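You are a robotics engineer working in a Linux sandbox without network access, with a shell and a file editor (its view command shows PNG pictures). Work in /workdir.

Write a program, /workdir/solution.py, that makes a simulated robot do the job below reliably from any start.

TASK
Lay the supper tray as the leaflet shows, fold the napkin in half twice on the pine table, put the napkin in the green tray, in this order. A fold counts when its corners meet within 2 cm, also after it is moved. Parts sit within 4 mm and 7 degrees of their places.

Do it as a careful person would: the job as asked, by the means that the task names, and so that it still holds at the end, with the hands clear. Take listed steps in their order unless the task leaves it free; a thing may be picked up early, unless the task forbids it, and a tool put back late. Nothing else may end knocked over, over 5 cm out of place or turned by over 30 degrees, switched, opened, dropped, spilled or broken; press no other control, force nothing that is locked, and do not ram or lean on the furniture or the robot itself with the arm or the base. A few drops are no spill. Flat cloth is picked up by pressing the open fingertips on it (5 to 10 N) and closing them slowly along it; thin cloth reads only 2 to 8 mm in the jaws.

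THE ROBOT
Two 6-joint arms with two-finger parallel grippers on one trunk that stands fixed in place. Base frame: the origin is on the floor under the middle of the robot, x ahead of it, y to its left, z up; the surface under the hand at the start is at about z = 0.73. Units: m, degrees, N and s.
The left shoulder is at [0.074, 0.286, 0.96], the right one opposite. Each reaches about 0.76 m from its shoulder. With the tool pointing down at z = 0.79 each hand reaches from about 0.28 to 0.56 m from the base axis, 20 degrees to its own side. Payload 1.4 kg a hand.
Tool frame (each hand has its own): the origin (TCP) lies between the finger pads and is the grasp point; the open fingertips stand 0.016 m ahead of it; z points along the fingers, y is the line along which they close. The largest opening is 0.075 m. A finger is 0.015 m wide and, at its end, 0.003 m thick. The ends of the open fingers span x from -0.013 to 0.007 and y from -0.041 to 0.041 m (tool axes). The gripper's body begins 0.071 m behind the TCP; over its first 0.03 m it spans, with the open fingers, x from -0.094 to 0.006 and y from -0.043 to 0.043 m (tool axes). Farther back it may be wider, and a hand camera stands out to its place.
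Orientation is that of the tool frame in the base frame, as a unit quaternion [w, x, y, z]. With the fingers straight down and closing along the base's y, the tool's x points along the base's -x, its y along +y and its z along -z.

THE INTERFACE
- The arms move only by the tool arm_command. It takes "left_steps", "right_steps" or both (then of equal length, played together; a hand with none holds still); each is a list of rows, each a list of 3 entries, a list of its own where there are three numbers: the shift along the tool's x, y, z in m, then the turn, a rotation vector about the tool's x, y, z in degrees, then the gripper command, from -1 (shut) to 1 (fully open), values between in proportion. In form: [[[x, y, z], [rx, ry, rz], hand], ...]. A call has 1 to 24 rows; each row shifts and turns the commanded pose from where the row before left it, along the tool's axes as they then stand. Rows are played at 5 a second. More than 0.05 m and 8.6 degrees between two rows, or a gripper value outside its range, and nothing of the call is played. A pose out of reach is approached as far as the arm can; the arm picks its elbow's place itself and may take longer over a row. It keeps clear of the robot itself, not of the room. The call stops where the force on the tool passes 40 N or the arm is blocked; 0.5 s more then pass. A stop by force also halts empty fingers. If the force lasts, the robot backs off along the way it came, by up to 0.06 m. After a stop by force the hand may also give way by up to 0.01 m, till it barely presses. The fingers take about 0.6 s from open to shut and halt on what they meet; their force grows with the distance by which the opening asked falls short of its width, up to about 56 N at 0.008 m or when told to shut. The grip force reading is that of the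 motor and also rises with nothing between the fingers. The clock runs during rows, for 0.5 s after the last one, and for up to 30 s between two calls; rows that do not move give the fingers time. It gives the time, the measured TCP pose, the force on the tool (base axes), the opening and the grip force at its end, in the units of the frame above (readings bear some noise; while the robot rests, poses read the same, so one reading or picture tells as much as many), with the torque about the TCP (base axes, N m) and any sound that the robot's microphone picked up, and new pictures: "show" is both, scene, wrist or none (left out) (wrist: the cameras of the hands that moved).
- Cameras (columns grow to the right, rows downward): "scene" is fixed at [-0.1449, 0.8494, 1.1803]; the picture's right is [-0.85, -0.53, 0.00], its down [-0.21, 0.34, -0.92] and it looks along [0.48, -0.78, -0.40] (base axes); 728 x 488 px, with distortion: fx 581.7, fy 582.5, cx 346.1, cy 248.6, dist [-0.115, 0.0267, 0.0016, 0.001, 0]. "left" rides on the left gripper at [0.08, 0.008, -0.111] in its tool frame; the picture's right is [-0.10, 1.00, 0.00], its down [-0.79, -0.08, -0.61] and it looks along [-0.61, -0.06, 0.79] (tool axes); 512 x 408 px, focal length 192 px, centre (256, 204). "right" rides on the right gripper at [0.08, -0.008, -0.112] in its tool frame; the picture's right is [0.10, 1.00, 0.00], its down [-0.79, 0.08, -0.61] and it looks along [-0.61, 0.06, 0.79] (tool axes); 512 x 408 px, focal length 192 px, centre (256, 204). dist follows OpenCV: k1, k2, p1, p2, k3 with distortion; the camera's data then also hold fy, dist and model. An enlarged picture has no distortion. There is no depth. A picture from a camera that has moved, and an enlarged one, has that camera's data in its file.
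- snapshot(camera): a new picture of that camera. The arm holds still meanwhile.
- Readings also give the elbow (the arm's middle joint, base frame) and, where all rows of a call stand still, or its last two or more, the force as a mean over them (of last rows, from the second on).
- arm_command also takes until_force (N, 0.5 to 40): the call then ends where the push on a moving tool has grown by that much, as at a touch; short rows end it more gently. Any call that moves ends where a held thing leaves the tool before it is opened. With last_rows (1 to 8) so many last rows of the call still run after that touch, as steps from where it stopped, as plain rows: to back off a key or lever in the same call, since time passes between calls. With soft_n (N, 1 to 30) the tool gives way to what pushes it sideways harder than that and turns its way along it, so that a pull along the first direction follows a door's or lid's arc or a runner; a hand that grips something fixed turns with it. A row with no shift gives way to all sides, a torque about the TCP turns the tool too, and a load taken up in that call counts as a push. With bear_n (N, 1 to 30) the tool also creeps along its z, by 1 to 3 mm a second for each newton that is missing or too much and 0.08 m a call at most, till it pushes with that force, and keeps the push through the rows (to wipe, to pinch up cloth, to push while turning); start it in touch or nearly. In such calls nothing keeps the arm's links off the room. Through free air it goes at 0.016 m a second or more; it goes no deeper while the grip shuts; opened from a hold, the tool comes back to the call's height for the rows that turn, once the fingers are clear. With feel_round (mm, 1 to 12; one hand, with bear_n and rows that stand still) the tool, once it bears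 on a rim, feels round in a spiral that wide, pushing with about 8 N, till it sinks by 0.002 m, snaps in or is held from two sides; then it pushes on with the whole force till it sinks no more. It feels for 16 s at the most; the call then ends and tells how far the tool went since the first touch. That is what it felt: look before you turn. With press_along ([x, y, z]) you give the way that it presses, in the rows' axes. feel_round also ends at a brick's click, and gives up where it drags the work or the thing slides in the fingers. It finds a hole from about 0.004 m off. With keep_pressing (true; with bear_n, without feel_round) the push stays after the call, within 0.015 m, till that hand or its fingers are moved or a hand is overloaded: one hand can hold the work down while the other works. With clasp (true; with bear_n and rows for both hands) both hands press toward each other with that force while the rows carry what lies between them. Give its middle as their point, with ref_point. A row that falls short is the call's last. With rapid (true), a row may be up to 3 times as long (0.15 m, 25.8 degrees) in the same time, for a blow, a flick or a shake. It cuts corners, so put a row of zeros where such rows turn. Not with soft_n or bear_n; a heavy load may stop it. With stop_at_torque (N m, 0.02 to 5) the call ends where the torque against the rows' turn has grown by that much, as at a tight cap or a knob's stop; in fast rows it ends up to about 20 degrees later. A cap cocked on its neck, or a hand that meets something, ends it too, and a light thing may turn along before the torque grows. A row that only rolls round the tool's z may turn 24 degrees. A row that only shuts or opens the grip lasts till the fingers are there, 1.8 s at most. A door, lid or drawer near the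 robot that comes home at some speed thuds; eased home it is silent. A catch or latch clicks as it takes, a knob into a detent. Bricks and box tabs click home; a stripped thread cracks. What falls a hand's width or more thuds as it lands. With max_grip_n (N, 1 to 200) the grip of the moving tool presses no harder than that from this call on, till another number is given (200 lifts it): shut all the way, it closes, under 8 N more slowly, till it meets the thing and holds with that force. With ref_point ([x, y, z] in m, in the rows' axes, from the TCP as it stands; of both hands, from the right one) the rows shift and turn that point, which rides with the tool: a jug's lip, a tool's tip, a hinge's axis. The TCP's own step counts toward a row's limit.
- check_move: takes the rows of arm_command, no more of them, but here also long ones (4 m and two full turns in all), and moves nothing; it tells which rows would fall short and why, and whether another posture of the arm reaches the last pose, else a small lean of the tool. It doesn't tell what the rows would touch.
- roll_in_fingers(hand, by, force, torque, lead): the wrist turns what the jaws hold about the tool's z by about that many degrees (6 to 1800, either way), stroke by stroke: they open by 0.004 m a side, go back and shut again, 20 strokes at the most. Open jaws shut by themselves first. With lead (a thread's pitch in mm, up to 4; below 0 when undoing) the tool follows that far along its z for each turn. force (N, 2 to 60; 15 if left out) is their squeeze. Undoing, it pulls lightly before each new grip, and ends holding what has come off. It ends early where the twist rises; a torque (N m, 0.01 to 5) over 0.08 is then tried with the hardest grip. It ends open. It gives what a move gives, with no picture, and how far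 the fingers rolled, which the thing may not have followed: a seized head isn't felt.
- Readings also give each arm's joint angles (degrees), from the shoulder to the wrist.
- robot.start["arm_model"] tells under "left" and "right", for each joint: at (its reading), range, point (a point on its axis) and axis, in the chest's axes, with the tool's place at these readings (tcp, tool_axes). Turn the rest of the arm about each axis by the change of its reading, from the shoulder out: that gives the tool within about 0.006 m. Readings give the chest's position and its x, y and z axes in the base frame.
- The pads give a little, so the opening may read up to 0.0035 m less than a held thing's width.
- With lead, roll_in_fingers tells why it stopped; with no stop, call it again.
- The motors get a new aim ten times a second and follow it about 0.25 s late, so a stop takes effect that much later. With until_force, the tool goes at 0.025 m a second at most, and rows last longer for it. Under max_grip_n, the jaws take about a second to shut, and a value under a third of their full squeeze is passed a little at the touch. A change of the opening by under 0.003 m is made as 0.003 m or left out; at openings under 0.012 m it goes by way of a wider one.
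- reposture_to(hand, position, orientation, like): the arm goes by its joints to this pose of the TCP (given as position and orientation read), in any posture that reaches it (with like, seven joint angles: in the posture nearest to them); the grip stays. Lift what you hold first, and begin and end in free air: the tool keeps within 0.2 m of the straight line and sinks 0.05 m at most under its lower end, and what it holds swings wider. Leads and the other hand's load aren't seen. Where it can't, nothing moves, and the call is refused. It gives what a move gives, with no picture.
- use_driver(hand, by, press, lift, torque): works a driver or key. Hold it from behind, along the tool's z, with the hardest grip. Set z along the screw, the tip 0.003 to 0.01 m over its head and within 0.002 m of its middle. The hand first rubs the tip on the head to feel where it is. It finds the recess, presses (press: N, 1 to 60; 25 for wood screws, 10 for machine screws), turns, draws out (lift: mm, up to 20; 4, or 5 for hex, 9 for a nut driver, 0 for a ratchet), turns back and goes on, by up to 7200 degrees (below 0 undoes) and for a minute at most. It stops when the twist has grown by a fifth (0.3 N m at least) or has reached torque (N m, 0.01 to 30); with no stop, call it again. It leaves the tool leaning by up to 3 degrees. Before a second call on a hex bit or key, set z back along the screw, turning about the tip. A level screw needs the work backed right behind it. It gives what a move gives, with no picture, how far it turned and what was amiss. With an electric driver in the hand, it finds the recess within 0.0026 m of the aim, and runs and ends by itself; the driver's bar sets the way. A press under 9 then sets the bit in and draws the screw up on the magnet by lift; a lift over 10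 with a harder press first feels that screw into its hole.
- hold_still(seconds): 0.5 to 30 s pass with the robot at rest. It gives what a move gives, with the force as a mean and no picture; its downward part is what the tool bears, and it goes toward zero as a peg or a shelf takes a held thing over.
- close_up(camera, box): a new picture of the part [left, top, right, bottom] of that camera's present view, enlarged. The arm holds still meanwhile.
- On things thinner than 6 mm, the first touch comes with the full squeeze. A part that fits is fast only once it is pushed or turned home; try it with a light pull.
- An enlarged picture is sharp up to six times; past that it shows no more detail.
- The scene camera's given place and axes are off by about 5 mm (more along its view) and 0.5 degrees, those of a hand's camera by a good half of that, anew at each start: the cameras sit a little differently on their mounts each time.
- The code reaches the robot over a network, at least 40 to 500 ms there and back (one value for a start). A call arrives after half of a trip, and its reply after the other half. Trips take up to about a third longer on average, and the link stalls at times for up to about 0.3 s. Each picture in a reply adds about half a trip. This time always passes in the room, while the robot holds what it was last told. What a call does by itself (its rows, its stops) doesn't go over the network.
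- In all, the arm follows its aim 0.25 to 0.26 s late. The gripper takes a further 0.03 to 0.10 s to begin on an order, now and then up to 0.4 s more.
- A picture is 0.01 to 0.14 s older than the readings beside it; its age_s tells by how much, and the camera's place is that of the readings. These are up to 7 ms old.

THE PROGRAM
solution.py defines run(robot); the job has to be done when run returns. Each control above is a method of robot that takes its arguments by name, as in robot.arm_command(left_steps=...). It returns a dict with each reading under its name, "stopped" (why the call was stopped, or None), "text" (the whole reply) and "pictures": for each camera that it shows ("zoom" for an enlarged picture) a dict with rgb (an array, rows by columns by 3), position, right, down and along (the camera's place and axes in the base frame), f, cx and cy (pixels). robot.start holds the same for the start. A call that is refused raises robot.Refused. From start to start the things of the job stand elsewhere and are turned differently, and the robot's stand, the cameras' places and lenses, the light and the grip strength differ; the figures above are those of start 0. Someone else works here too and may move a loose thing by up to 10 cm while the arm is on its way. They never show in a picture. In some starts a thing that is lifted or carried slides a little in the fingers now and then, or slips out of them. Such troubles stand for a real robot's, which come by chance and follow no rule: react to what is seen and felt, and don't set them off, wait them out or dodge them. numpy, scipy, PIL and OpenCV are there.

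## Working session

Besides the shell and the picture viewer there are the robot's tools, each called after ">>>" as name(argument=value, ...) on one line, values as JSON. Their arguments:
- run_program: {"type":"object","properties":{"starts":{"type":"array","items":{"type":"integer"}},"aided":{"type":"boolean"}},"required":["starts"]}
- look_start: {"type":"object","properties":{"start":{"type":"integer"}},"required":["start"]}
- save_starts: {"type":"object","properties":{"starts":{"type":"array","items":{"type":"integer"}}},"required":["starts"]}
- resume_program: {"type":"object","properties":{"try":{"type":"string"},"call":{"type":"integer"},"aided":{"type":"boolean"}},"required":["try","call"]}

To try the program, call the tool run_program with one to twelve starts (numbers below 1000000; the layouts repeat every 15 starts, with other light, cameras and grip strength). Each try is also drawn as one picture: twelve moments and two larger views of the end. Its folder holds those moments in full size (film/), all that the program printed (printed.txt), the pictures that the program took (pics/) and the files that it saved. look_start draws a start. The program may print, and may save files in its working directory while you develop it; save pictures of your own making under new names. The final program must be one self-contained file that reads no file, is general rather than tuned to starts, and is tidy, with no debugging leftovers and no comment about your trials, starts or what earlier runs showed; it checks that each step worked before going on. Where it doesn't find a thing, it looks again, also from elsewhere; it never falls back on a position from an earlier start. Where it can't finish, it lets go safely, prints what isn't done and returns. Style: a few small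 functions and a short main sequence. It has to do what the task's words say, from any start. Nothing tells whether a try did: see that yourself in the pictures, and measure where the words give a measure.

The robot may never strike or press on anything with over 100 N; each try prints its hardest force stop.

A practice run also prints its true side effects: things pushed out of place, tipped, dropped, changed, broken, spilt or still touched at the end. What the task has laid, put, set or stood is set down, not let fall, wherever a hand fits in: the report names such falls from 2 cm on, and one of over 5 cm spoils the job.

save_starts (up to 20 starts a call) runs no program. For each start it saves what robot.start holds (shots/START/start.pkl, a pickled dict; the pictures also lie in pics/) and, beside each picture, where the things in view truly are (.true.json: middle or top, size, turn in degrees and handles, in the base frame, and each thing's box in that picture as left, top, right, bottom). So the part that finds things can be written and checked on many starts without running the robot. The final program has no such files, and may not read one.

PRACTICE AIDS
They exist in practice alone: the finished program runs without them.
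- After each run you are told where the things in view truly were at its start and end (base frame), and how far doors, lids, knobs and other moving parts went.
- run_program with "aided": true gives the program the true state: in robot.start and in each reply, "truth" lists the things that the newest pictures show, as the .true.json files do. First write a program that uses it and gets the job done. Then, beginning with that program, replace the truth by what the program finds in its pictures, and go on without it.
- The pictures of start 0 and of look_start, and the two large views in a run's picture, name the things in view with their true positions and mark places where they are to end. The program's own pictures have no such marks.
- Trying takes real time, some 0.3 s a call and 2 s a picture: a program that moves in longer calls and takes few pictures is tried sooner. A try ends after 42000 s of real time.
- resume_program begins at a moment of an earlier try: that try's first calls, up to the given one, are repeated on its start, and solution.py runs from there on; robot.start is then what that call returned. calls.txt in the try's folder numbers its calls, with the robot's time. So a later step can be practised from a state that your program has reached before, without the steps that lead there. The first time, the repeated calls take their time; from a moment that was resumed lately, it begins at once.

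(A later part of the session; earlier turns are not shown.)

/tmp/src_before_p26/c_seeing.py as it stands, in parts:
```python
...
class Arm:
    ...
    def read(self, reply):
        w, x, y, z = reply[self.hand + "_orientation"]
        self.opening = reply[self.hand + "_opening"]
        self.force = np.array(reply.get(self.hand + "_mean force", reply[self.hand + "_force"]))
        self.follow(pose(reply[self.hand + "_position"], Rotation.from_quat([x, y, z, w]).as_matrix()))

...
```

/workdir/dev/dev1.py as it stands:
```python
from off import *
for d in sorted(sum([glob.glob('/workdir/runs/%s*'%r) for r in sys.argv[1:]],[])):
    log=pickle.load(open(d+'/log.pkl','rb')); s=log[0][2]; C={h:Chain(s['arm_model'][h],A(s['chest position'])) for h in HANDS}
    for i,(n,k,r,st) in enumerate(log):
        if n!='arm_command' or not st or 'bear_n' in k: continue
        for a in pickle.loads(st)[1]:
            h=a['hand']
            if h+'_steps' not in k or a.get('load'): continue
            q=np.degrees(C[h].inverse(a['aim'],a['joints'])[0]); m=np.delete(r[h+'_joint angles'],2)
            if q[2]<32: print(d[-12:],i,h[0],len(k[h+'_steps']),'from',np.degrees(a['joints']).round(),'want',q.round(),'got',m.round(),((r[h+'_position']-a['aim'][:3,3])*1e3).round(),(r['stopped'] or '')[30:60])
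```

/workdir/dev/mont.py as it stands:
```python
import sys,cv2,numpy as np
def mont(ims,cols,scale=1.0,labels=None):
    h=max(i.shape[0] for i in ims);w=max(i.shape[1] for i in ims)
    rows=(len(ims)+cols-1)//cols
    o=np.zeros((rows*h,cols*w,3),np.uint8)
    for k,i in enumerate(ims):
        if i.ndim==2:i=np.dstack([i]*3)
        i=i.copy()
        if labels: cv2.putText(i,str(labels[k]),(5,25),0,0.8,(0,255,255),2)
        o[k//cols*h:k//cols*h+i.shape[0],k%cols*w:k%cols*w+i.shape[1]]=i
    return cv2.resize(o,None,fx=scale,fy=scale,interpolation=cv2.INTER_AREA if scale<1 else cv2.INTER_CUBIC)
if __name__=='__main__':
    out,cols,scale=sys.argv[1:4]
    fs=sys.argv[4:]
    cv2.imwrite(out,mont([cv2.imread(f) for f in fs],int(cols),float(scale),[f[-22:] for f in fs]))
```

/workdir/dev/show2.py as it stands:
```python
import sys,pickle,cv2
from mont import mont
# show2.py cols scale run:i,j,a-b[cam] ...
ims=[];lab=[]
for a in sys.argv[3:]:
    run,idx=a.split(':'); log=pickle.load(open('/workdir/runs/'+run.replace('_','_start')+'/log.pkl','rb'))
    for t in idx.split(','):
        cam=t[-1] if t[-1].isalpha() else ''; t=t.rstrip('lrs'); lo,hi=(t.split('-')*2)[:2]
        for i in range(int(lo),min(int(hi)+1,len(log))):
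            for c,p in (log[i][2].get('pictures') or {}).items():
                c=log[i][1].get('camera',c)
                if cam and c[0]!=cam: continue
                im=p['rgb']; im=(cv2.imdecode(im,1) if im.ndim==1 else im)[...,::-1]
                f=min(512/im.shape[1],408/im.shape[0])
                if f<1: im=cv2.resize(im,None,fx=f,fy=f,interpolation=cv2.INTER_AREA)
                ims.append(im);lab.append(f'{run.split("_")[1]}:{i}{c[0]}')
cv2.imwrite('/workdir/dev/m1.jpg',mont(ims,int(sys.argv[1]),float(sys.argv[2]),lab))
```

```bash
cd /workdir/dev && cat res.py | head -50; cat > t134.py <<'E'
import glob,re,sys,itertools,numpy as np
runs=[int(a) for a in sys.argv[1:]] or (79,89,98,99,100,105,106,115)
for f in sorted(glob.glob('/workdir/runs/*_start*/out.txt')):
    run=int(f.split('/')[-2][:3])
    if run not in runs: continue
    t=open(f,errors='ignore').read(); s=int(f.split('start')[1].split('/')[0])
    g=lambda k:[np.array(eval(x))*1e3 for x in re.findall(r'napkin %s (\[\[.*\]\])'%k,t)]
    T=g('TRAY') or g('FOLD2')
    if not T: print(run,s,'L%d'%(s%15),'no fold 2'); continue
    q=T[-1]; d=max(np.linalg.norm(q[i]-q[j]) for i,j in itertools.combinations(range(4),2))
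    if d<=20: continue
    a=g('FOLD1')[-1]; b=g('FOLD2')[-1]
    r=lambda v:'(%3.0f %3.0f %2.0f)'%tuple(v)
    seg=t[t.index('napkin pressed'):t.index('napkin FOLD2')]
    print(run,s,'L%-2d'%(s%15),'d=%2.0f'%d,'F1 c1-c2',r(a[1]-a[2]),'c0-c3',r(a[0]-a[3]),'| F2 rel c3: c0',r(b[0]-b[3]),'c1',r(b[1]-b[3]),'c2',r(b[2]-b[3]),'holds',' '.join(re.findall(r'HELD \[([\d.]+)\]',seg)))
E
python3 t134.py
```

```text
import glob,re,sys,itertools,numpy as np
for f in sorted(glob.glob('/workdir/runs/%s_start*/out.txt'%sys.argv[1])):
    t=open(f,errors='ignore').read(); s=int(f.split('start')[1].split('/')[0]); o=[]
    for k in ('FOLD1','FOLD2','TRAY'):
        m=re.findall(r'napkin %s (\[\[.*\]\])'%k,t)
        if m:
            c=np.array(eval(m[-1]))*1e3
            o.append('%s %.0f'%(k,max(np.linalg.norm(c[i]-c[j]) for i,j in ([(0,3),(1,2)] if k=='FOLD1' else itertools.combinations(range(4),2)))))
    P=[np.hypot(*list(map(float,m.split()))[:2]) for m in re.findall(r'FINAL.*true-place \[(.*?)\]',t)[-5:]]
    print(s,'L%d'%(s%15),'parts %.1f'%max(P or [-1]),*o,'held',re.findall(r'HELD \[([\d.]+)\]',t),'surplus',re.findall(r'surplus (\S+)',t),'|',*[l[:60] for l in t.splitlines() if l.startswith(('Trying','Not done','Traceback'))])
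79 290 L5 no fold 2
79 309 L9  d=30 F1 c1-c2 ( 31   7  0) c0-c3 (  6  -7  0) | F2 rel c3: c0 (  8  -6  0) c1 (  5 -10  2) c2 ( -5   6 21) holds 2.5
79 310 L10 no fold 2
79 319 L4  d=25 F1 c1-c2 ( 12   2 -1) c0-c3 ( 11  -9  0) | F2 rel c3: c0 ( 12  -4  1) c1 ( 11  -4  4) c2 ( -2   9 19) holds 2.4
79 334 L4  d=20 F1 c1-c2 (  8   0  0) c0-c3 (  6  -6  1) | F2 rel c3: c0 (  7  -6  1) c1 (  4 -12  1) c2 ( -2   5  5) holds 2.5
89 336 L6  d=37 F1 c1-c2 (  6  -5  0) c0-c3 (  2  -7  1) | F2 rel c3: c0 (  4  -9  0) c1 ( 13 -35  0) c2 (  5 -34  1) holds 9.4 8.1 8.1 8.3 2.1
89 338 L8  d=34 F1 c1-c2 (  5  -9  1) c0-c3 ( -1  -8  0) | F2 rel c3: c0 ( 11   7  0) c1 (  5   2  1) c2 (  5  20  4) holds 9.9 10.4 2.9
98 349 L4 no fold 2
99 382 L7 no fold 2
99 383 L8  d=47 F1 c1-c2 (  6  -6 -1) c0-c3 (  4  -5  1) | F2 rel c3: c0 ( 28  30  0) c1 ( 27   3  0) c2 ( 27  24  3) holds 6.8
99 390 L0 no fold 2
100 397 L7  d=33 F1 c1-c2 (  4  -5  0) c0-c3 (  5  -6  1) | F2 rel c3: c0 ( 11   2  0) c1 (  9 -23  0) c2 (  9  -1  2) holds 1.9 2.2
100 400 L10 d=25 F1 c1-c2 (  1  -7  0) c0-c3 (  1  -7  0) | F2 rel c3: c0 (  4  -2  1) c1 (  8 -28  0) c2 (  6 -11  2) holds 2.2
105 422 L2  d=50 F1 c1-c2 ( 47 -12 -1) c0-c3 (  4 -21  0) | F2 rel c3: c0 (  9 -15  0) c1 ( 17 -48  0) c2 (-19 -68  3) holds 1.9 2.4
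105 433 L13 d=67 F1 c1-c2 (  2  -7  1) c0-c3 ( -1  -8  0) | F2 rel c3: c0 (  1  -6  0) c1 (-50  19  1) c2 ( 12   3  2) holds 10.5 3.0
106 422 L2  d=33 F1 c1-c2 ( 20  -6 -1) c0-c3 (  6  -9  0) | F2 rel c3: c0 ( 20  10  0) c1 ( 20 -19  0) c2 ( 16 -22  3) holds 7.9 2.4
106 469 L4 no fold 2
115 400 L10 d=30 F1 c1-c2 ( 47 -17 -1) c0-c3 (  6 -31  0) | F2 rel c3: c0 ( 12  -8  0) c1 ( 15  -3  1) c2 (-18  -9 11) holds 1.5 2.2
115 409 L4  d=65 F1 c1-c2 ( 10  -5  0) c0-c3 (  6  -9  0) | F2 rel c3: c0 ( 12   4  0) c1 (-35  36  2) c2 ( -3 -10  0) holds 2.4
115 427 L7  d=24 F1 c1-c2 (  5  -6  0) c0-c3 (  6  -7  1) | F2 rel c3: c0 ( 12   2  0) c1 (  7 -18  0) c2 (  5   2  5) holds 10.1 2.4 2.8
115 478 L13 no fold 2
115 604 L4  d=36 F1 c1-c2 (  5  -3  6) c0-c3 (  5  -7  1) | F2 rel c3: c0 (  7  -7  1) c1 (  4 -24  0) c2 (  8   8 14) holds 8.3 2.6
115 619 L4  d=76 F1 c1-c2 (-17 -10  6) c0-c3 ( 12   2  0) | F2 rel c3: c0 ( 14   3  1) c1 (-24 -24  0) c2 ( -1  -8  6) holds 1.8 2.4 8.8 5.6 2.0 2.6 3.4
115 634 L4  d=37 F1 c1-c2 (  4   0  1) c0-c3 (  6  -8  0) | F2 rel c3: c0 (  7  -5  1) c1 (  0 -33  1) c2 (-14 -28  7) holds 1.6 8.8 2.2
```

```bash
cd /workdir && awk '/napkin pressed/,/napkin FOLD2/' runs/115_start427/out.txt | cut -c1-220 | head -90; grep -n "def TRACE" -A75 dev/dev1.py | head -150
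```

```text
  napkin pressed [[0.678, -0.309, 0.731], [0.629, 0.011, 0.732], [0.624, 0.016, 0.732], [0.672, -0.302, 0.731]] 0.742 0.53
   reaching right 2 0.94
#302 t=357.4 {'show': 'wrist'}  r6 [ 0.558 -0.01   0.793] F[-0.6, -1.0, 0.3] o=51.8 g=0
   NOTE end -5 2
#303 t=358.7 {'max_grip_n': 200}  r2 [ 0.549 -0.01   0.762] F[2.5, 1.5, -0.9] o=51.8 g=0
   NOTE above [-2. -3. -6.]
#304 t=360.6   r6 [ 0.551 -0.007  0.752] F[3.7, 1.5, 7.3] o=51.4 g=0
   drift press [0.6 0.  5.6][ 0.6 -0.   0.3]
#305 close_up {'camera': 'right', 'box': [126, 70, 386, 278]}
#306 t=362.9   r7 [ 0.552 -0.011  0.751] F[0.7, 1.4, 5.6] o=21.7 g=1
   drift ease [ 0.1  2.8 -0. ][0.7 0.  0.1]
#307 t=364.6   r4 [ 0.552 -0.014  0.756] F[4.5, 3.3, -1.1] o=21.7 g=0
#308 close_up {'camera': 'right', 'box': [126, 70, 386, 278]}
#309 t=366.5   r3 [ 0.551 -0.014  0.757] F[-5.3, -3.4, 0.2] o=10.1 g=50
   HELD [10.1] [7.8]
#310 t=367.8   r2 [ 0.552 -0.015  0.759] F[-0.6, -1.3, 0.0] o=18.2 g=0
#311 t=368.6   r1 [ 0.561 -0.013  0.764] F[-2.4, -1.8, 0.3] o=18.2 g=0
   steer [2.8 1.  4.8]
#312 t=369.7   r2 [ 0.56  -0.014  0.756] F[-1.6, -1.9, 0.6] o=18.2 g=0
   steer [-1.1 -0.5 -0.3]
#313 t=376.1   r3 [ 0.561 -0.013  0.755] F[0.0, -0.4, -0.4] o=2.4 g=13
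   HELD [2.4] [5.8]
   NOTE unjam 2.4
#314 close_up {'camera': 'right', 'box': [126, 70, 386, 278]}
#315 snapshot {'camera': 'right'}
  napkin scooped [[0.679, -0.287, 0.731], [0.612, 0.01, 0.751], [0.62, 0.021, 0.732], [0.67, -0.29, 0.731]] 0.764 0.51
#316 snapshot {'camera': 'right'}
#317 t=378.3   r2 [ 0.561 -0.014  0.755] F[0.1, 0.0, 0.0] o=22.4 g=0
#318 t=380.0   r5 [ 0.559 -0.016  0.795] F[-0.2, -0.7, -0.8] o=22.4 g=0
#319 t=381.7 {'show': 'wrist'}  r5 [ 0.552 -0.009  0.806] F[0.2, -0.6, -0.4] o=52.5 g=0
   fit r green tray 14 14 14 0.06 arm [-0.8 -0.  -0.5] [-0.1  0.   0.1] at [0.4766 0.3033 0.73  ] [-0.   0.   1.2]
   NOTE end -3 7
#320 t=383.0 {'max_grip_n': 200}  r2 [ 0.553 -0.002  0.776] F[-4.3, -2.5, 0.7] o=52.5 g=0
   NOTE above [ 3. -2.  4.]
#321 t=384.9   r6 [ 0.549 -0.003  0.751] F[-3.4, -2.7, 8.7] o=52.2 g=0
   drift press [-0.9 -2.9  0.6][-0.1  0.2 -0.3]
#322 close_up {'camera': 'right', 'box': [126, 70, 386, 278]}
#323 t=387.2   r7 [ 0.551 -0.01   0.75 ] F[-2.7, -1.0, 6.3] o=21.3 g=0
   drift ease [-0.1  1.3 -0.2][ 0.3 -0.1  0. ]
#324 t=388.9   r4 [ 0.551 -0.011  0.754] F[5.5, 3.4, -1.8] o=21.3 g=0
#325 close_up {'camera': 'right', 'box': [126, 70, 386, 278]}
#326 t=390.1   r1 [ 0.55  -0.012  0.753] F[0.8, 0.5, 0.8] o=21.3 g=0
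   steer [-0.8 -0.4 -2.4]
#327 t=391.9   r3 [ 0.552 -0.013  0.761] F[-2.0, -1.4, 0.3] o=2.8 g=42
   HELD [2.8] [12.3]
#328 close_up {'camera': 'right', 'box': [126, 70, 386, 278]}
#329 snapshot {'camera': 'right'}
  napkin scooped [[0.677, -0.273, 0.731], [0.597, 0.03, 0.74], [0.598, 0.028, 0.735], [0.666, -0.275, 0.731]] 0.764 0.47
#330 snapshot {'camera': 'right'}
   reaching right 0 1
   reaching right 0 1
   reaching right 0 1
   reaching right 0 1
   reaching right 0 1
#331 t=398.2   r24 [ 0.585 -0.234  0.792] F[0.2, 0.2, 0.2] o=2.8 g=42
#332 t=399.1 {'show': 'wrist'}  r1 [ 0.588 -0.234  0.796] F[-0.5, 0.4, 0.1] o=2.8 g=43
   NOTE end 4 32
   NOTE surplus 10.0
   reaching right 0 1
   reaching right 0 1
#333 t=400.8   r4 [ 0.593 -0.237  0.771] F[1.2, 0.2, 0.2] o=2.8 g=41
  napkin down [[0.678, -0.274, 0.731], [0.653, -0.205, 0.742], [0.654, -0.21, 0.736], [0.666, -0.275, 0.731]] 0.781 0.25
   reaching right 0 1
#334 t=401.8   r2 [ 0.592 -0.239  0.762] F[0.0, 0.1, 0.4] o=15.7 g=0
   reaching right 0 1
   reaching right 0 1
#335 t=404.7   r11 [ 0.597 -0.304  0.799] F[0.5, 0.8, -0.7] o=15.7 g=0
   reaching right 0 1
#336 t=406.6 {'show': 'wrist'}  r6 [ 0.589 -0.24   0.83 ] F[0.7, 0.8, 0.0] o=15.7 g=0
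   NOTE ends [-21. 153.]
   NOTE gaps []
  napkin wings [[0.678, -0.274, 0.731], [0.672, -0.293, 0.731], [0.67, -0.273, 0.738], [0.666, -0.275, 0.731]] 0.763 0.28
   reaching right 3 1
#337 t=408.0   r2 [ 0.626 -0.241  0.803] F[3.4, 1.6, -0.2] o=28.0 g=0
#338 t=409.5   r4 [ 0.624 -0.242  0.764] F[-0.9, 0.0, 0.4] o=28.0 g=0
#339 t=410.5   r2 [ 0.621 -0.241  0.758] F[0.3, 0.1, -0.4] o=28.0 g=0
   steer [-0.7 -0.5  1.2]
#340 t=412.4   r6 [ 0.652 -0.271  0.754] F[-2.8, -0.2, 1.0] o=28.0 g=0
#341 t=414.1   r5 [ 0.653 -0.27   0.749] F[-3.4, -0.5, 9.5] o=28.0 g=0
   drift ease [-1.  -0.8  0.5][ 0.2  0.3 -0.1]
#342 t=415.9   r5 [ 0.653 -0.271  0.794] F[-3.2, -0.7, -0.4] o=28.0 g=0
#343 close_up {'camera': 'scene', 'box': [253, 174, 375, 256]}
#344 t=419.5 {'show': 'wrist'}  l13 [0.368 0.158 1.03 ] F[-0.1, 0.0, -1.1] o=74.9 g=0 r13 [ 0.367 -0.142  1.029] F[-0.3, 0.2, -0.3] o=74.5 g=0
   fit r tray 53 50 50 0.12 arm [ 0.4 -0.1  0.3] [-0.1 -0.1 -0. ] at [ 0.3847 -0.285   0.73  ] [0.  0.  0.4]
   fit r green tray 52 52 52 0.0 arm [-0.4 -0.6  0.7] [ 0.1 -0.   0.1] at [0.4764 0.3031 0.73  ] [-0.   0.   1.2]
   fit l green tray 52 52 52 0.01 arm [0.  0.1 0.1] [ 0.  -0.1  0. ] at [0.4765 0.3031 0.73  ] [-0.   0.   1.2]
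   fit l tray 72 70 69 0.12 arm [-0.   0.1  0.5] [-0.1 -0.   0.1] at [ 0.3847 -0.285   0.73  ] [0.  0.  0.4]
   corners [[670, -117], [495, -147], [548, -326], [680, -293]] [1, 1, 1, 1]
  napkin seen [[0.679, -0.273, 0.731], [0.674, -0.293, 0.731], [0.672, -0.273, 0.736], [0.667, -0.275, 0.731]] 0.763 0.28
  napkin FOLD2 [[0.679, -0.273, 0.731], [0.674, -0.293, 0.731], [0.672, -0.273, 0.736], [0.667, -0.275, 0.731]] 0.763 0.28
```

```bash
cd /workdir/dev && cat > t135.py <<'E'
import glob,re,sys,itertools,numpy as np,collections
runs=[int(a) for a in sys.argv[1:]] or (79,89,98,99,100,105,106,115)
C=collections.defaultdict(list)
for f in sorted(glob.glob('/workdir/runs/*_start*/out.txt')):
    run=int(f.split('/')[-2][:3])
    if run not in runs: continue
    t=open(f,errors='ignore').read(); s=int(f.split('start')[1].split('/')[0])
    g=lambda k,t=t:[np.array(eval(x))*1e3 for x in re.findall(r'napkin %s (\[\[.*\]\])'%k,t)]
    if not g('FOLD2') or not g('pressed'): continue
    q=(g('TRAY') or g('FOLD2'))[-1]; d=max(np.linalg.norm(q[i]-q[j]) for i,j in itertools.combinations(range(4),2))
    seg=t[t.index('napkin pressed'):t.index('napkin FOLD2')]
    h=[float(x) for x in re.findall(r'HELD \[([\d.]+)\]',seg)]
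    n=seg.count('napkin scooped'); a=g('pressed')[0]; b=g('scooped')[0]
    f1=np.linalg.norm((a[1]-a[2])[:2])
    k=('F1bad' if f1>14 else 'jam' if h[0]>4 else 'thin' if h[0]<=2.05 else 'good', 'retry' if n>1 else 'once')
    C[k].append('%d_%d:%.0f(%.0f)'%(run,s,d,(b-a)[[0,3],1].mean()))
for k,v in sorted(C.items()): print(k,len(v),' '.join(v))
E
python3 t135.py; grep -n "def TRACE" -A60 *.py | grep -v final_ | cut -c1-200 | head -90
```

```text
('F1bad', 'once') 4 79_309:30(10) 98_348:18(17) 99_389:19(14) 106_422:33(23)
('F1bad', 'retry') 2 105_422:50(8) 115_400:30(22)
('good', 'once') 64 79_291:14(7) 79_292:17(14) 79_294:12(12) 79_295:18(8) 79_296:15(7) 79_299:12(15) 79_319:25(14) 79_334:20(11) 89_335:12(14) 89_337:17(12) 89_339:14(14) 89_340:16(13) 89_341:13(9) 89_342:12(10) 89_343:13(12) 89_345:17(10) 89_346:16(10) 98_350:15(13) 98_351:11(10) 98_353:15(10) 98_355:12(9) 98_357:14(9) 98_362:14(12) 98_363:14(10) 98_364:17(12) 98_379:16(14) 99_380:14(16) 99_381:10(8) 99_384:15(11) 99_385:10(12) 99_386:14(10) 99_387:12(12) 99_388:16(8) 99_394:12(12) 100_395:13(12) 100_396:13(12) 100_398:13(10) 100_399:12(11) 100_400:25(15) 100_401:13(8) 100_402:18(6) 100_403:17(9) 100_404:14(10) 100_405:10(13) 100_406:14(10) 105_427:15(12) 105_432:15(10) 105_434:13(14) 105_435:14(10) 105_437:12(8) 105_439:18(8) 105_457:15(10) 106_397:14(12) 106_400:19(14) 106_411:13(10) 106_442:10(12) 106_457:14(12) 106_458:19(12) 106_459:12(11) 106_460:10(11) 115_409:65(22) 115_411:13(8) 115_433:12(10) 115_469:17(14)
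('jam', 'once') 6 99_383:47(35) 105_436:12(6) 105_440:15(10) 106_433:11(13) 115_544:12(12) 115_604:36(10)
('jam', 'retry') 7 89_336:37(6) 89_338:34(7) 89_344:12(8) 98_347:18(14) 105_433:67(8) 105_442:19(14) 115_427:24(17)
('thin', 'retry') 6 79_304:10(6) 100_397:33(12) 106_409:16(14) 115_529:19(7) 115_619:76(15) 115_634:37(10)
head.py:35:def TRACE(kind, *a):
head.py-36-    if kind == 'fit':
head.py-37-        view, name, mean, points, pixels, found, matched, res = a
head.py-38-        d = difference(view.arm.tool(), view.arm.tool(mean=mean)); e = view.arm.estimate
head.py-39-        print('   fit', view.arm.hand[0], name, len(found), int(found.sum()), int(matched), round(float(np.median(abs(res))), 2), 'arm', np.round(d[:3] * 1e3, 1), np.round(np.degrees(d[3:])
head.py-40-    elif kind == 'final':
head.py-41-        for n in PLACES: print('FINAL', end=''); TRACE('error', a[0], n)
head.py-42-        print()
head.py-43-    elif kind == 'picture0': a[0].robot.snapshot(camera=a[0].hand)
head.py-44-    elif kind == 'why': traceback.print_exc(file=sys.stdout)
head.py-45-    elif kind == 'arms': REC[0].arms = a[0]
head.py-46-    elif kind == 'picture': a[0].robot.snapshot(camera=a[0].hand); TRACE('error', *a)
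head.py-47-    elif kind == 'error':
head.py-48-        arm, n = a; e = arm.estimate; T = REC[0].T
head.py-49-        if 'supper tray' not in T: return
head.py-50-        tr = T['supper tray']; W = np.linalg.inv(flat_pose(*tr['centre'][:2], TABLE, tr['yaw'] + 90)); L = np.linalg.inv(e.where('tray')) @ e.where(n)
head.py-51-        h = VESSELS[n].height / 2 if n in VESSELS else 0; c = apply(L, [0, 0, h])
head.py-52-        t = T[n] if n in VESSELS else min(T['sticks'], key=lambda t: np.linalg.norm(apply(W, t['centre']) - c))
head.py-53-        print('   ERR', n, 'est-true', np.round((c - apply(W, t['centre'])) * 1e3, 1), 'true-place', np.round((apply(W, t['centre']) - PLACES[n] - UP * h) * 1e3, 1), 'tilt', round(lean_of(L
head.py-54-    elif kind == 'drift': print('   drift', a[0], *['%s%s' % ((d[:3] * 1e3).round(1), np.degrees(d[3:]).round(1)) for d in (difference(g, m.tool()) for m, g in a[1].items())])
head.py-55-    elif kind == 'tips': a[0].robot.close_up(camera=a[0].hand, box=[126, 70, 386, 278])
head.py-56-    elif kind == 'napkin':
head.py-57-        t = REC[0].T.get('napkin')
head.py-58-        if t: print('  napkin', a[0], t['own_corners'], t['top_z'], t['lies_open'])
head.py-59-    elif kind == 'corners':
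head.py-60-        t = REC[0].T.get('napkin'); print('   corners', (a[0][:, :2] * 1e3).round().astype(int).tolist(), *[(np.array(x) * 1).tolist() for x in a[1:]])
head.py-61-        if t: print('  napkin seen', t['own_corners'], t['top_z'], t['lies_open'])
head.py-62-    elif kind == 'caught':
head.py-63-        T = REC[0].T
head.py-64-        if 'napkin' in T: g = T['green tray']; print('   NOTE caught', np.round(apply(np.linalg.inv(flat_pose(*g['centre'][:2], TABLE, g['yaw'] + 90)), T['napkin']['own_corners'][2]) * 1e3)
head.py-65-    elif kind == 'scene': scene_zoom(*a)
head.py-66-    elif kind == 'truth':
head.py-67-        for n in a:
head.py-68-            t = REC[0].T.get(n)
head.py-69-            for t in (t if isinstance(t, list) else [t] if t else []): print('   TRUTH', n, {k: v for k, v in t.items() if k not in ('name', 'box', 'size', 'corners')})
head.py-70-    else: print('  ', kind, *a)
head.py-71-def scene_zoom(p, w):
head.py-72-    r = REC[0]; c = r.start['pictures']['scene']; d = A(p) - c['position']
head.py-73-    x, y = d @ c['right'] / (d @ c['along']), d @ c['down'] / (d @ c['along']); s = 1 + c['dist'][0] * (x * x + y * y)
head.py-74-    u = A([c['f'] * x * s + c['cx'], c['f'] * y * s + c['cy']]); h = w * c['f'] / np.linalg.norm(d); H, W = c['rgb'].shape[:2]
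head.py-75-    try: r.close_up(camera='scene', box=[int(max(0, u[0] - h)), int(max(0, u[1] - h * .67)), int(min(W, u[0] + h)), int(min(H, u[1] + h * .67))])
head.py-76-    except r.Refused as e: print(e)
head.py-77-def resume(rec):
head.py-78-    now = rec.start; k = min(BLOBS, key=lambda k: np.linalg.norm(np.r_[now['left_position'], now['right_position']] - BLOBS[k][0]))
head.py-79-    start, state, T = pickle.loads(zlib.decompress(base64.b64decode(BLOBS[k][1]))); rec.start = start; rec.T = {**T, **rec.T}; rec.log[0] = ('start', {}, {**start, 'truth': list(T.values())
head.py-80-    e, arms_state, rec.extra = pickle.loads(state); est = Estimate(); arms = [Arm(rec, h, est) for h in HANDS]; est.__dict__.update(e)
head.py-81-    for a, d in zip(arms, arms_state): a.__dict__.update(d); a.aim = a.reading; a.load = 0; a.asked = a.opening * (a.opening > .009)
head.py-82-    rec.arms = arms
head.py-83-    return arms, k
head.py-84-_run = globals().get('run')
head.py-85-def run(robot):
head.py-86-    sys.stdout = open('out.txt', 'w', buffering=1)
head.py-87-    rec = REC[0] = Rec(robot); t0 = time.time(); c0 = time.process_time()
head.py-88-    try: (globals().get('main') or _run)(rec)
head.py-89-    except Exception: traceback.print_exc(file=sys.stdout)
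head.py-90-    finally: pickle.dump(rec.log, open('log.pkl', 'wb')); print('wall', time.time() - t0, 'cpu', time.process_time() - c0)
--
off.py:5:def TRACE(kind,*a):
off.py-6-    if kind=='fit':
off.py-7-        view,name,mean,points,pixels,found,matched,res=a
off.py-8-        TRACE.last=(name,len(found),int(found.sum()),int(matched),round(float(np.median(abs(res))),2))
off.py-9-        if VERB[0]: print('   fit',*TRACE.last)
off.py-10-        if not hasattr(view,'im'): view.im=cv2.resize(np.uint8(np.clip(view.rgb[...,::-1],0,255)),None,fx=2,fy=2,interpolation=cv2.INTER_CUBIC); SHOWN.append(view.im)
off.py-11-        u=view.pixels(apply(view.arm.estimate.where(name,mean),points),view.camera(mean))
off.py-12-        for p,q,f in zip(u,pixels,found):
off.py-13-            cv2.circle(view.im,tuple(np.int32(p*2+1).tolist()),2 if view.f<250 else 5,(255,255,0) if f else (255,0,255),-1)
off.py-14-            if f: cv2.circle(view.im,tuple(np.int32(q*2+1).tolist()),1,(0,0,255),-1)
off.py-15-    elif VERB[0]: print('  ',kind,*a)
off.py-16-for f in sorted(glob.glob('/workdir/src/*.py')): exec(compile(open(f).read(),f,'exec'))
off.py-17-np.set_printoptions(linewidth=200,suppress=True,precision=4)
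off.py-18-A=np.array
off.py-19-def load(run):
off.py-20-    log=pickle.load(open('/workdir/runs/'+run+'/log.pkl','rb'))
off.py-21-    for l in log:
off.py-22-        for p in (l[2].get('pictures') or {}).values():
off.py-23-            if p['rgb'].ndim==1: p['rgb']=cv2.imdecode(p['rgb'],1)
off.py-24-    return log
off.py-25-def arm_str(a):
off.py-26-    e=a.estimate.get(a.hand); return ' '.join(str(np.round(v,1)) for v in(np.degrees(e[:6]),e[6:9]*1e3,e[9:12]*1e3,e[12:15]*1e3,np.degrees(e[15:])))
off.py-27-class Replay:
off.py-28-    class Refused(Exception): pass
off.py-29-    def __init__(s,log): s.log=log; s.i=0; s.start=log[0][2]
off.py-30-    def __getattr__(s,n):
off.py-31-        def f(**k):
off.py-32-            s.i+=1; assert s.log[s.i][0]==n,(s.i,n,s.log[s.i][0]); return s.log[s.i][2]
off.py-33-        return f
off.py-34-def at_call(log,i):
off.py-35-    """arms in the state before call i, then having read its reply"""
off.py-36-    e,st,extra=pickle.loads(log[i][3]); est=Estimate(); r=Replay(log); r.i=i; arms={h:Arm(r,h,est) for h in HANDS}; est.__dict__.update(e)
off.py-37-    for a,d in zip(arms.values(),st):
```

```bash
cd /workdir/dev && cat > t136.py <<'E'
import re,sys
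out=[]
for r in sys.argv[1:]:
    t=open('/workdir/runs/%s/out.txt'%r.replace('_','_start'),errors='ignore').read()
    seg=t[t.index('napkin pressed'):t.index('napkin down')]
    hov=re.findall(r"#(\d+) t=\S+ \{'show': 'wrist'\}",seg); cu=re.findall(r"#(\d+) close_up",seg[:seg.index('napkin scooped')])
    nx=re.findall(r"#(\d+) close_up",seg[seg.index('napkin scooped'):])
    out.append('%s:%s,%s,%s,%s,%s'%(r,cu[1],cu[2],hov[1],nx[1],nx[2]))
print(' '.join(out))
E
python3 show2.py 5 0.72 $(python3 t136.py 115_427 115_634 100_397 105_442 115_529 106_409)
```

```text
(no output)
```

View /workdir/dev/m1.jpg

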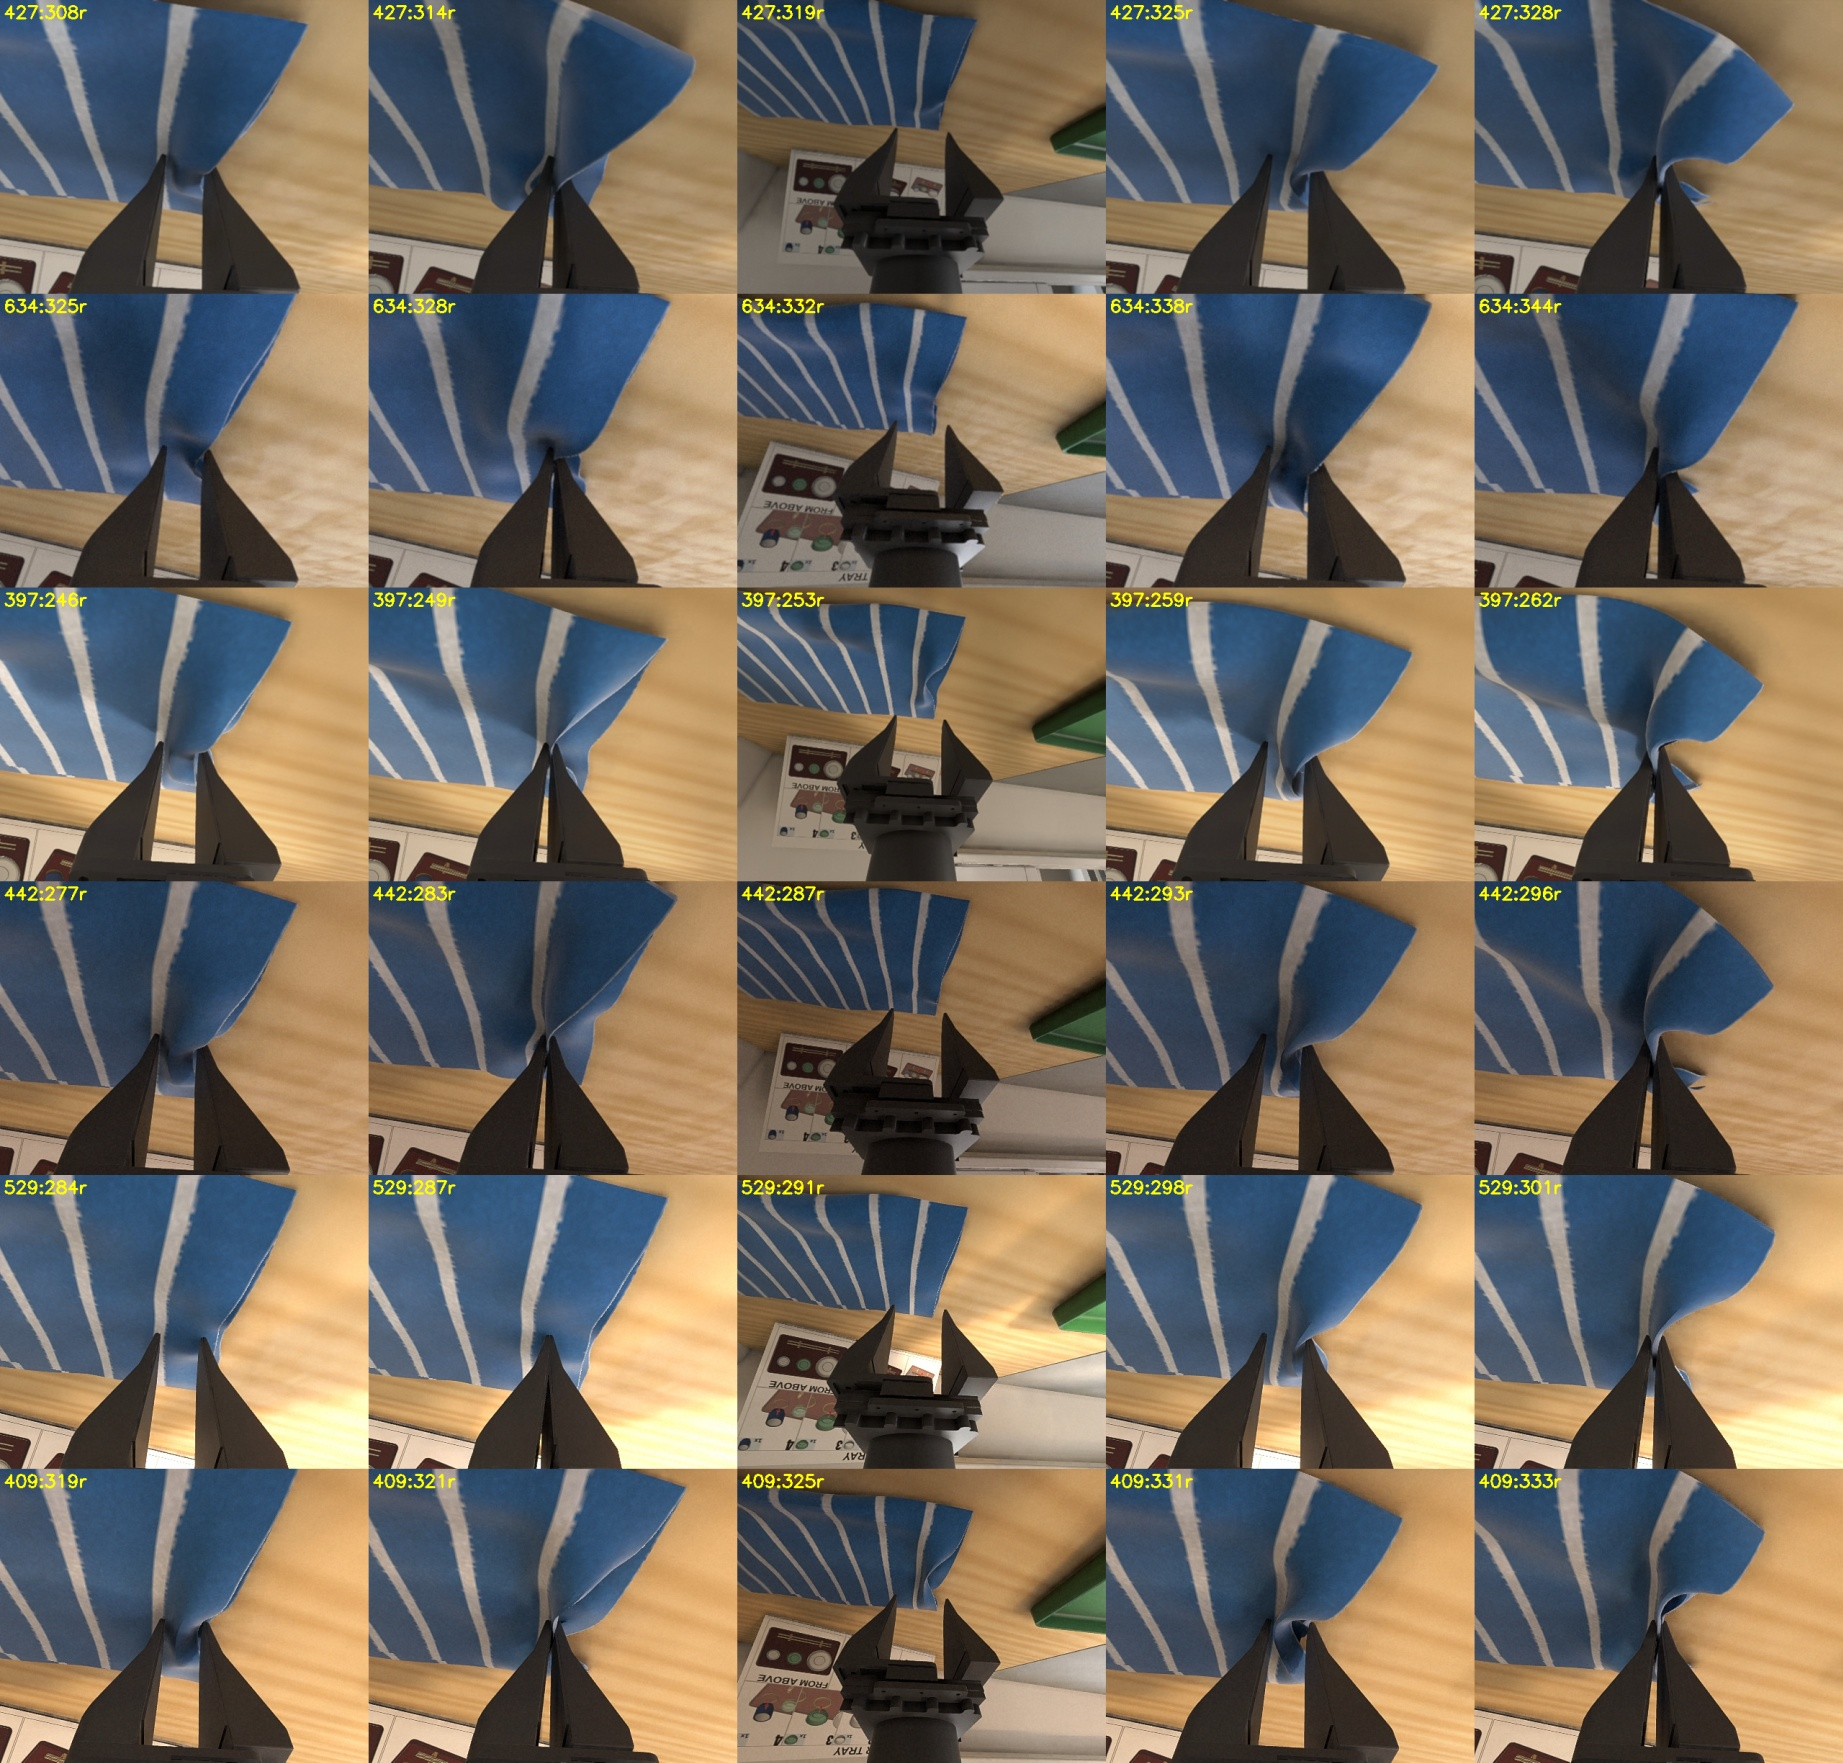

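```bash
cd /workdir/dev && cat > t137.py <<'E'
import re,sys
out=[]
for r in sys.argv[2:]:
    t=open('/workdir/runs/%s/out.txt'%r.replace('_','_start'),errors='ignore').read()
    seg=t[t.index('napkin pressed'):t.index('napkin scooped')]
    cu=re.findall(r"#(\d+) close_up",seg)
    out.append('%s:%s'%(r,','.join(cu[int(k)] for k in sys.argv[1].split(','))))
print(' '.join(out))
E
python3 show2.py 6 0.6 $(python3 t137.py 1 106_397 106_400 106_411 106_442 106_457 106_458 106_459 106_460 115_411 115_433 115_469 105_427  099_383 105_436 105_440 106_433 115_544 115_604 089_336 089_338 089_344 098_347 105_433 115_619)
```

```text
(no output)
```

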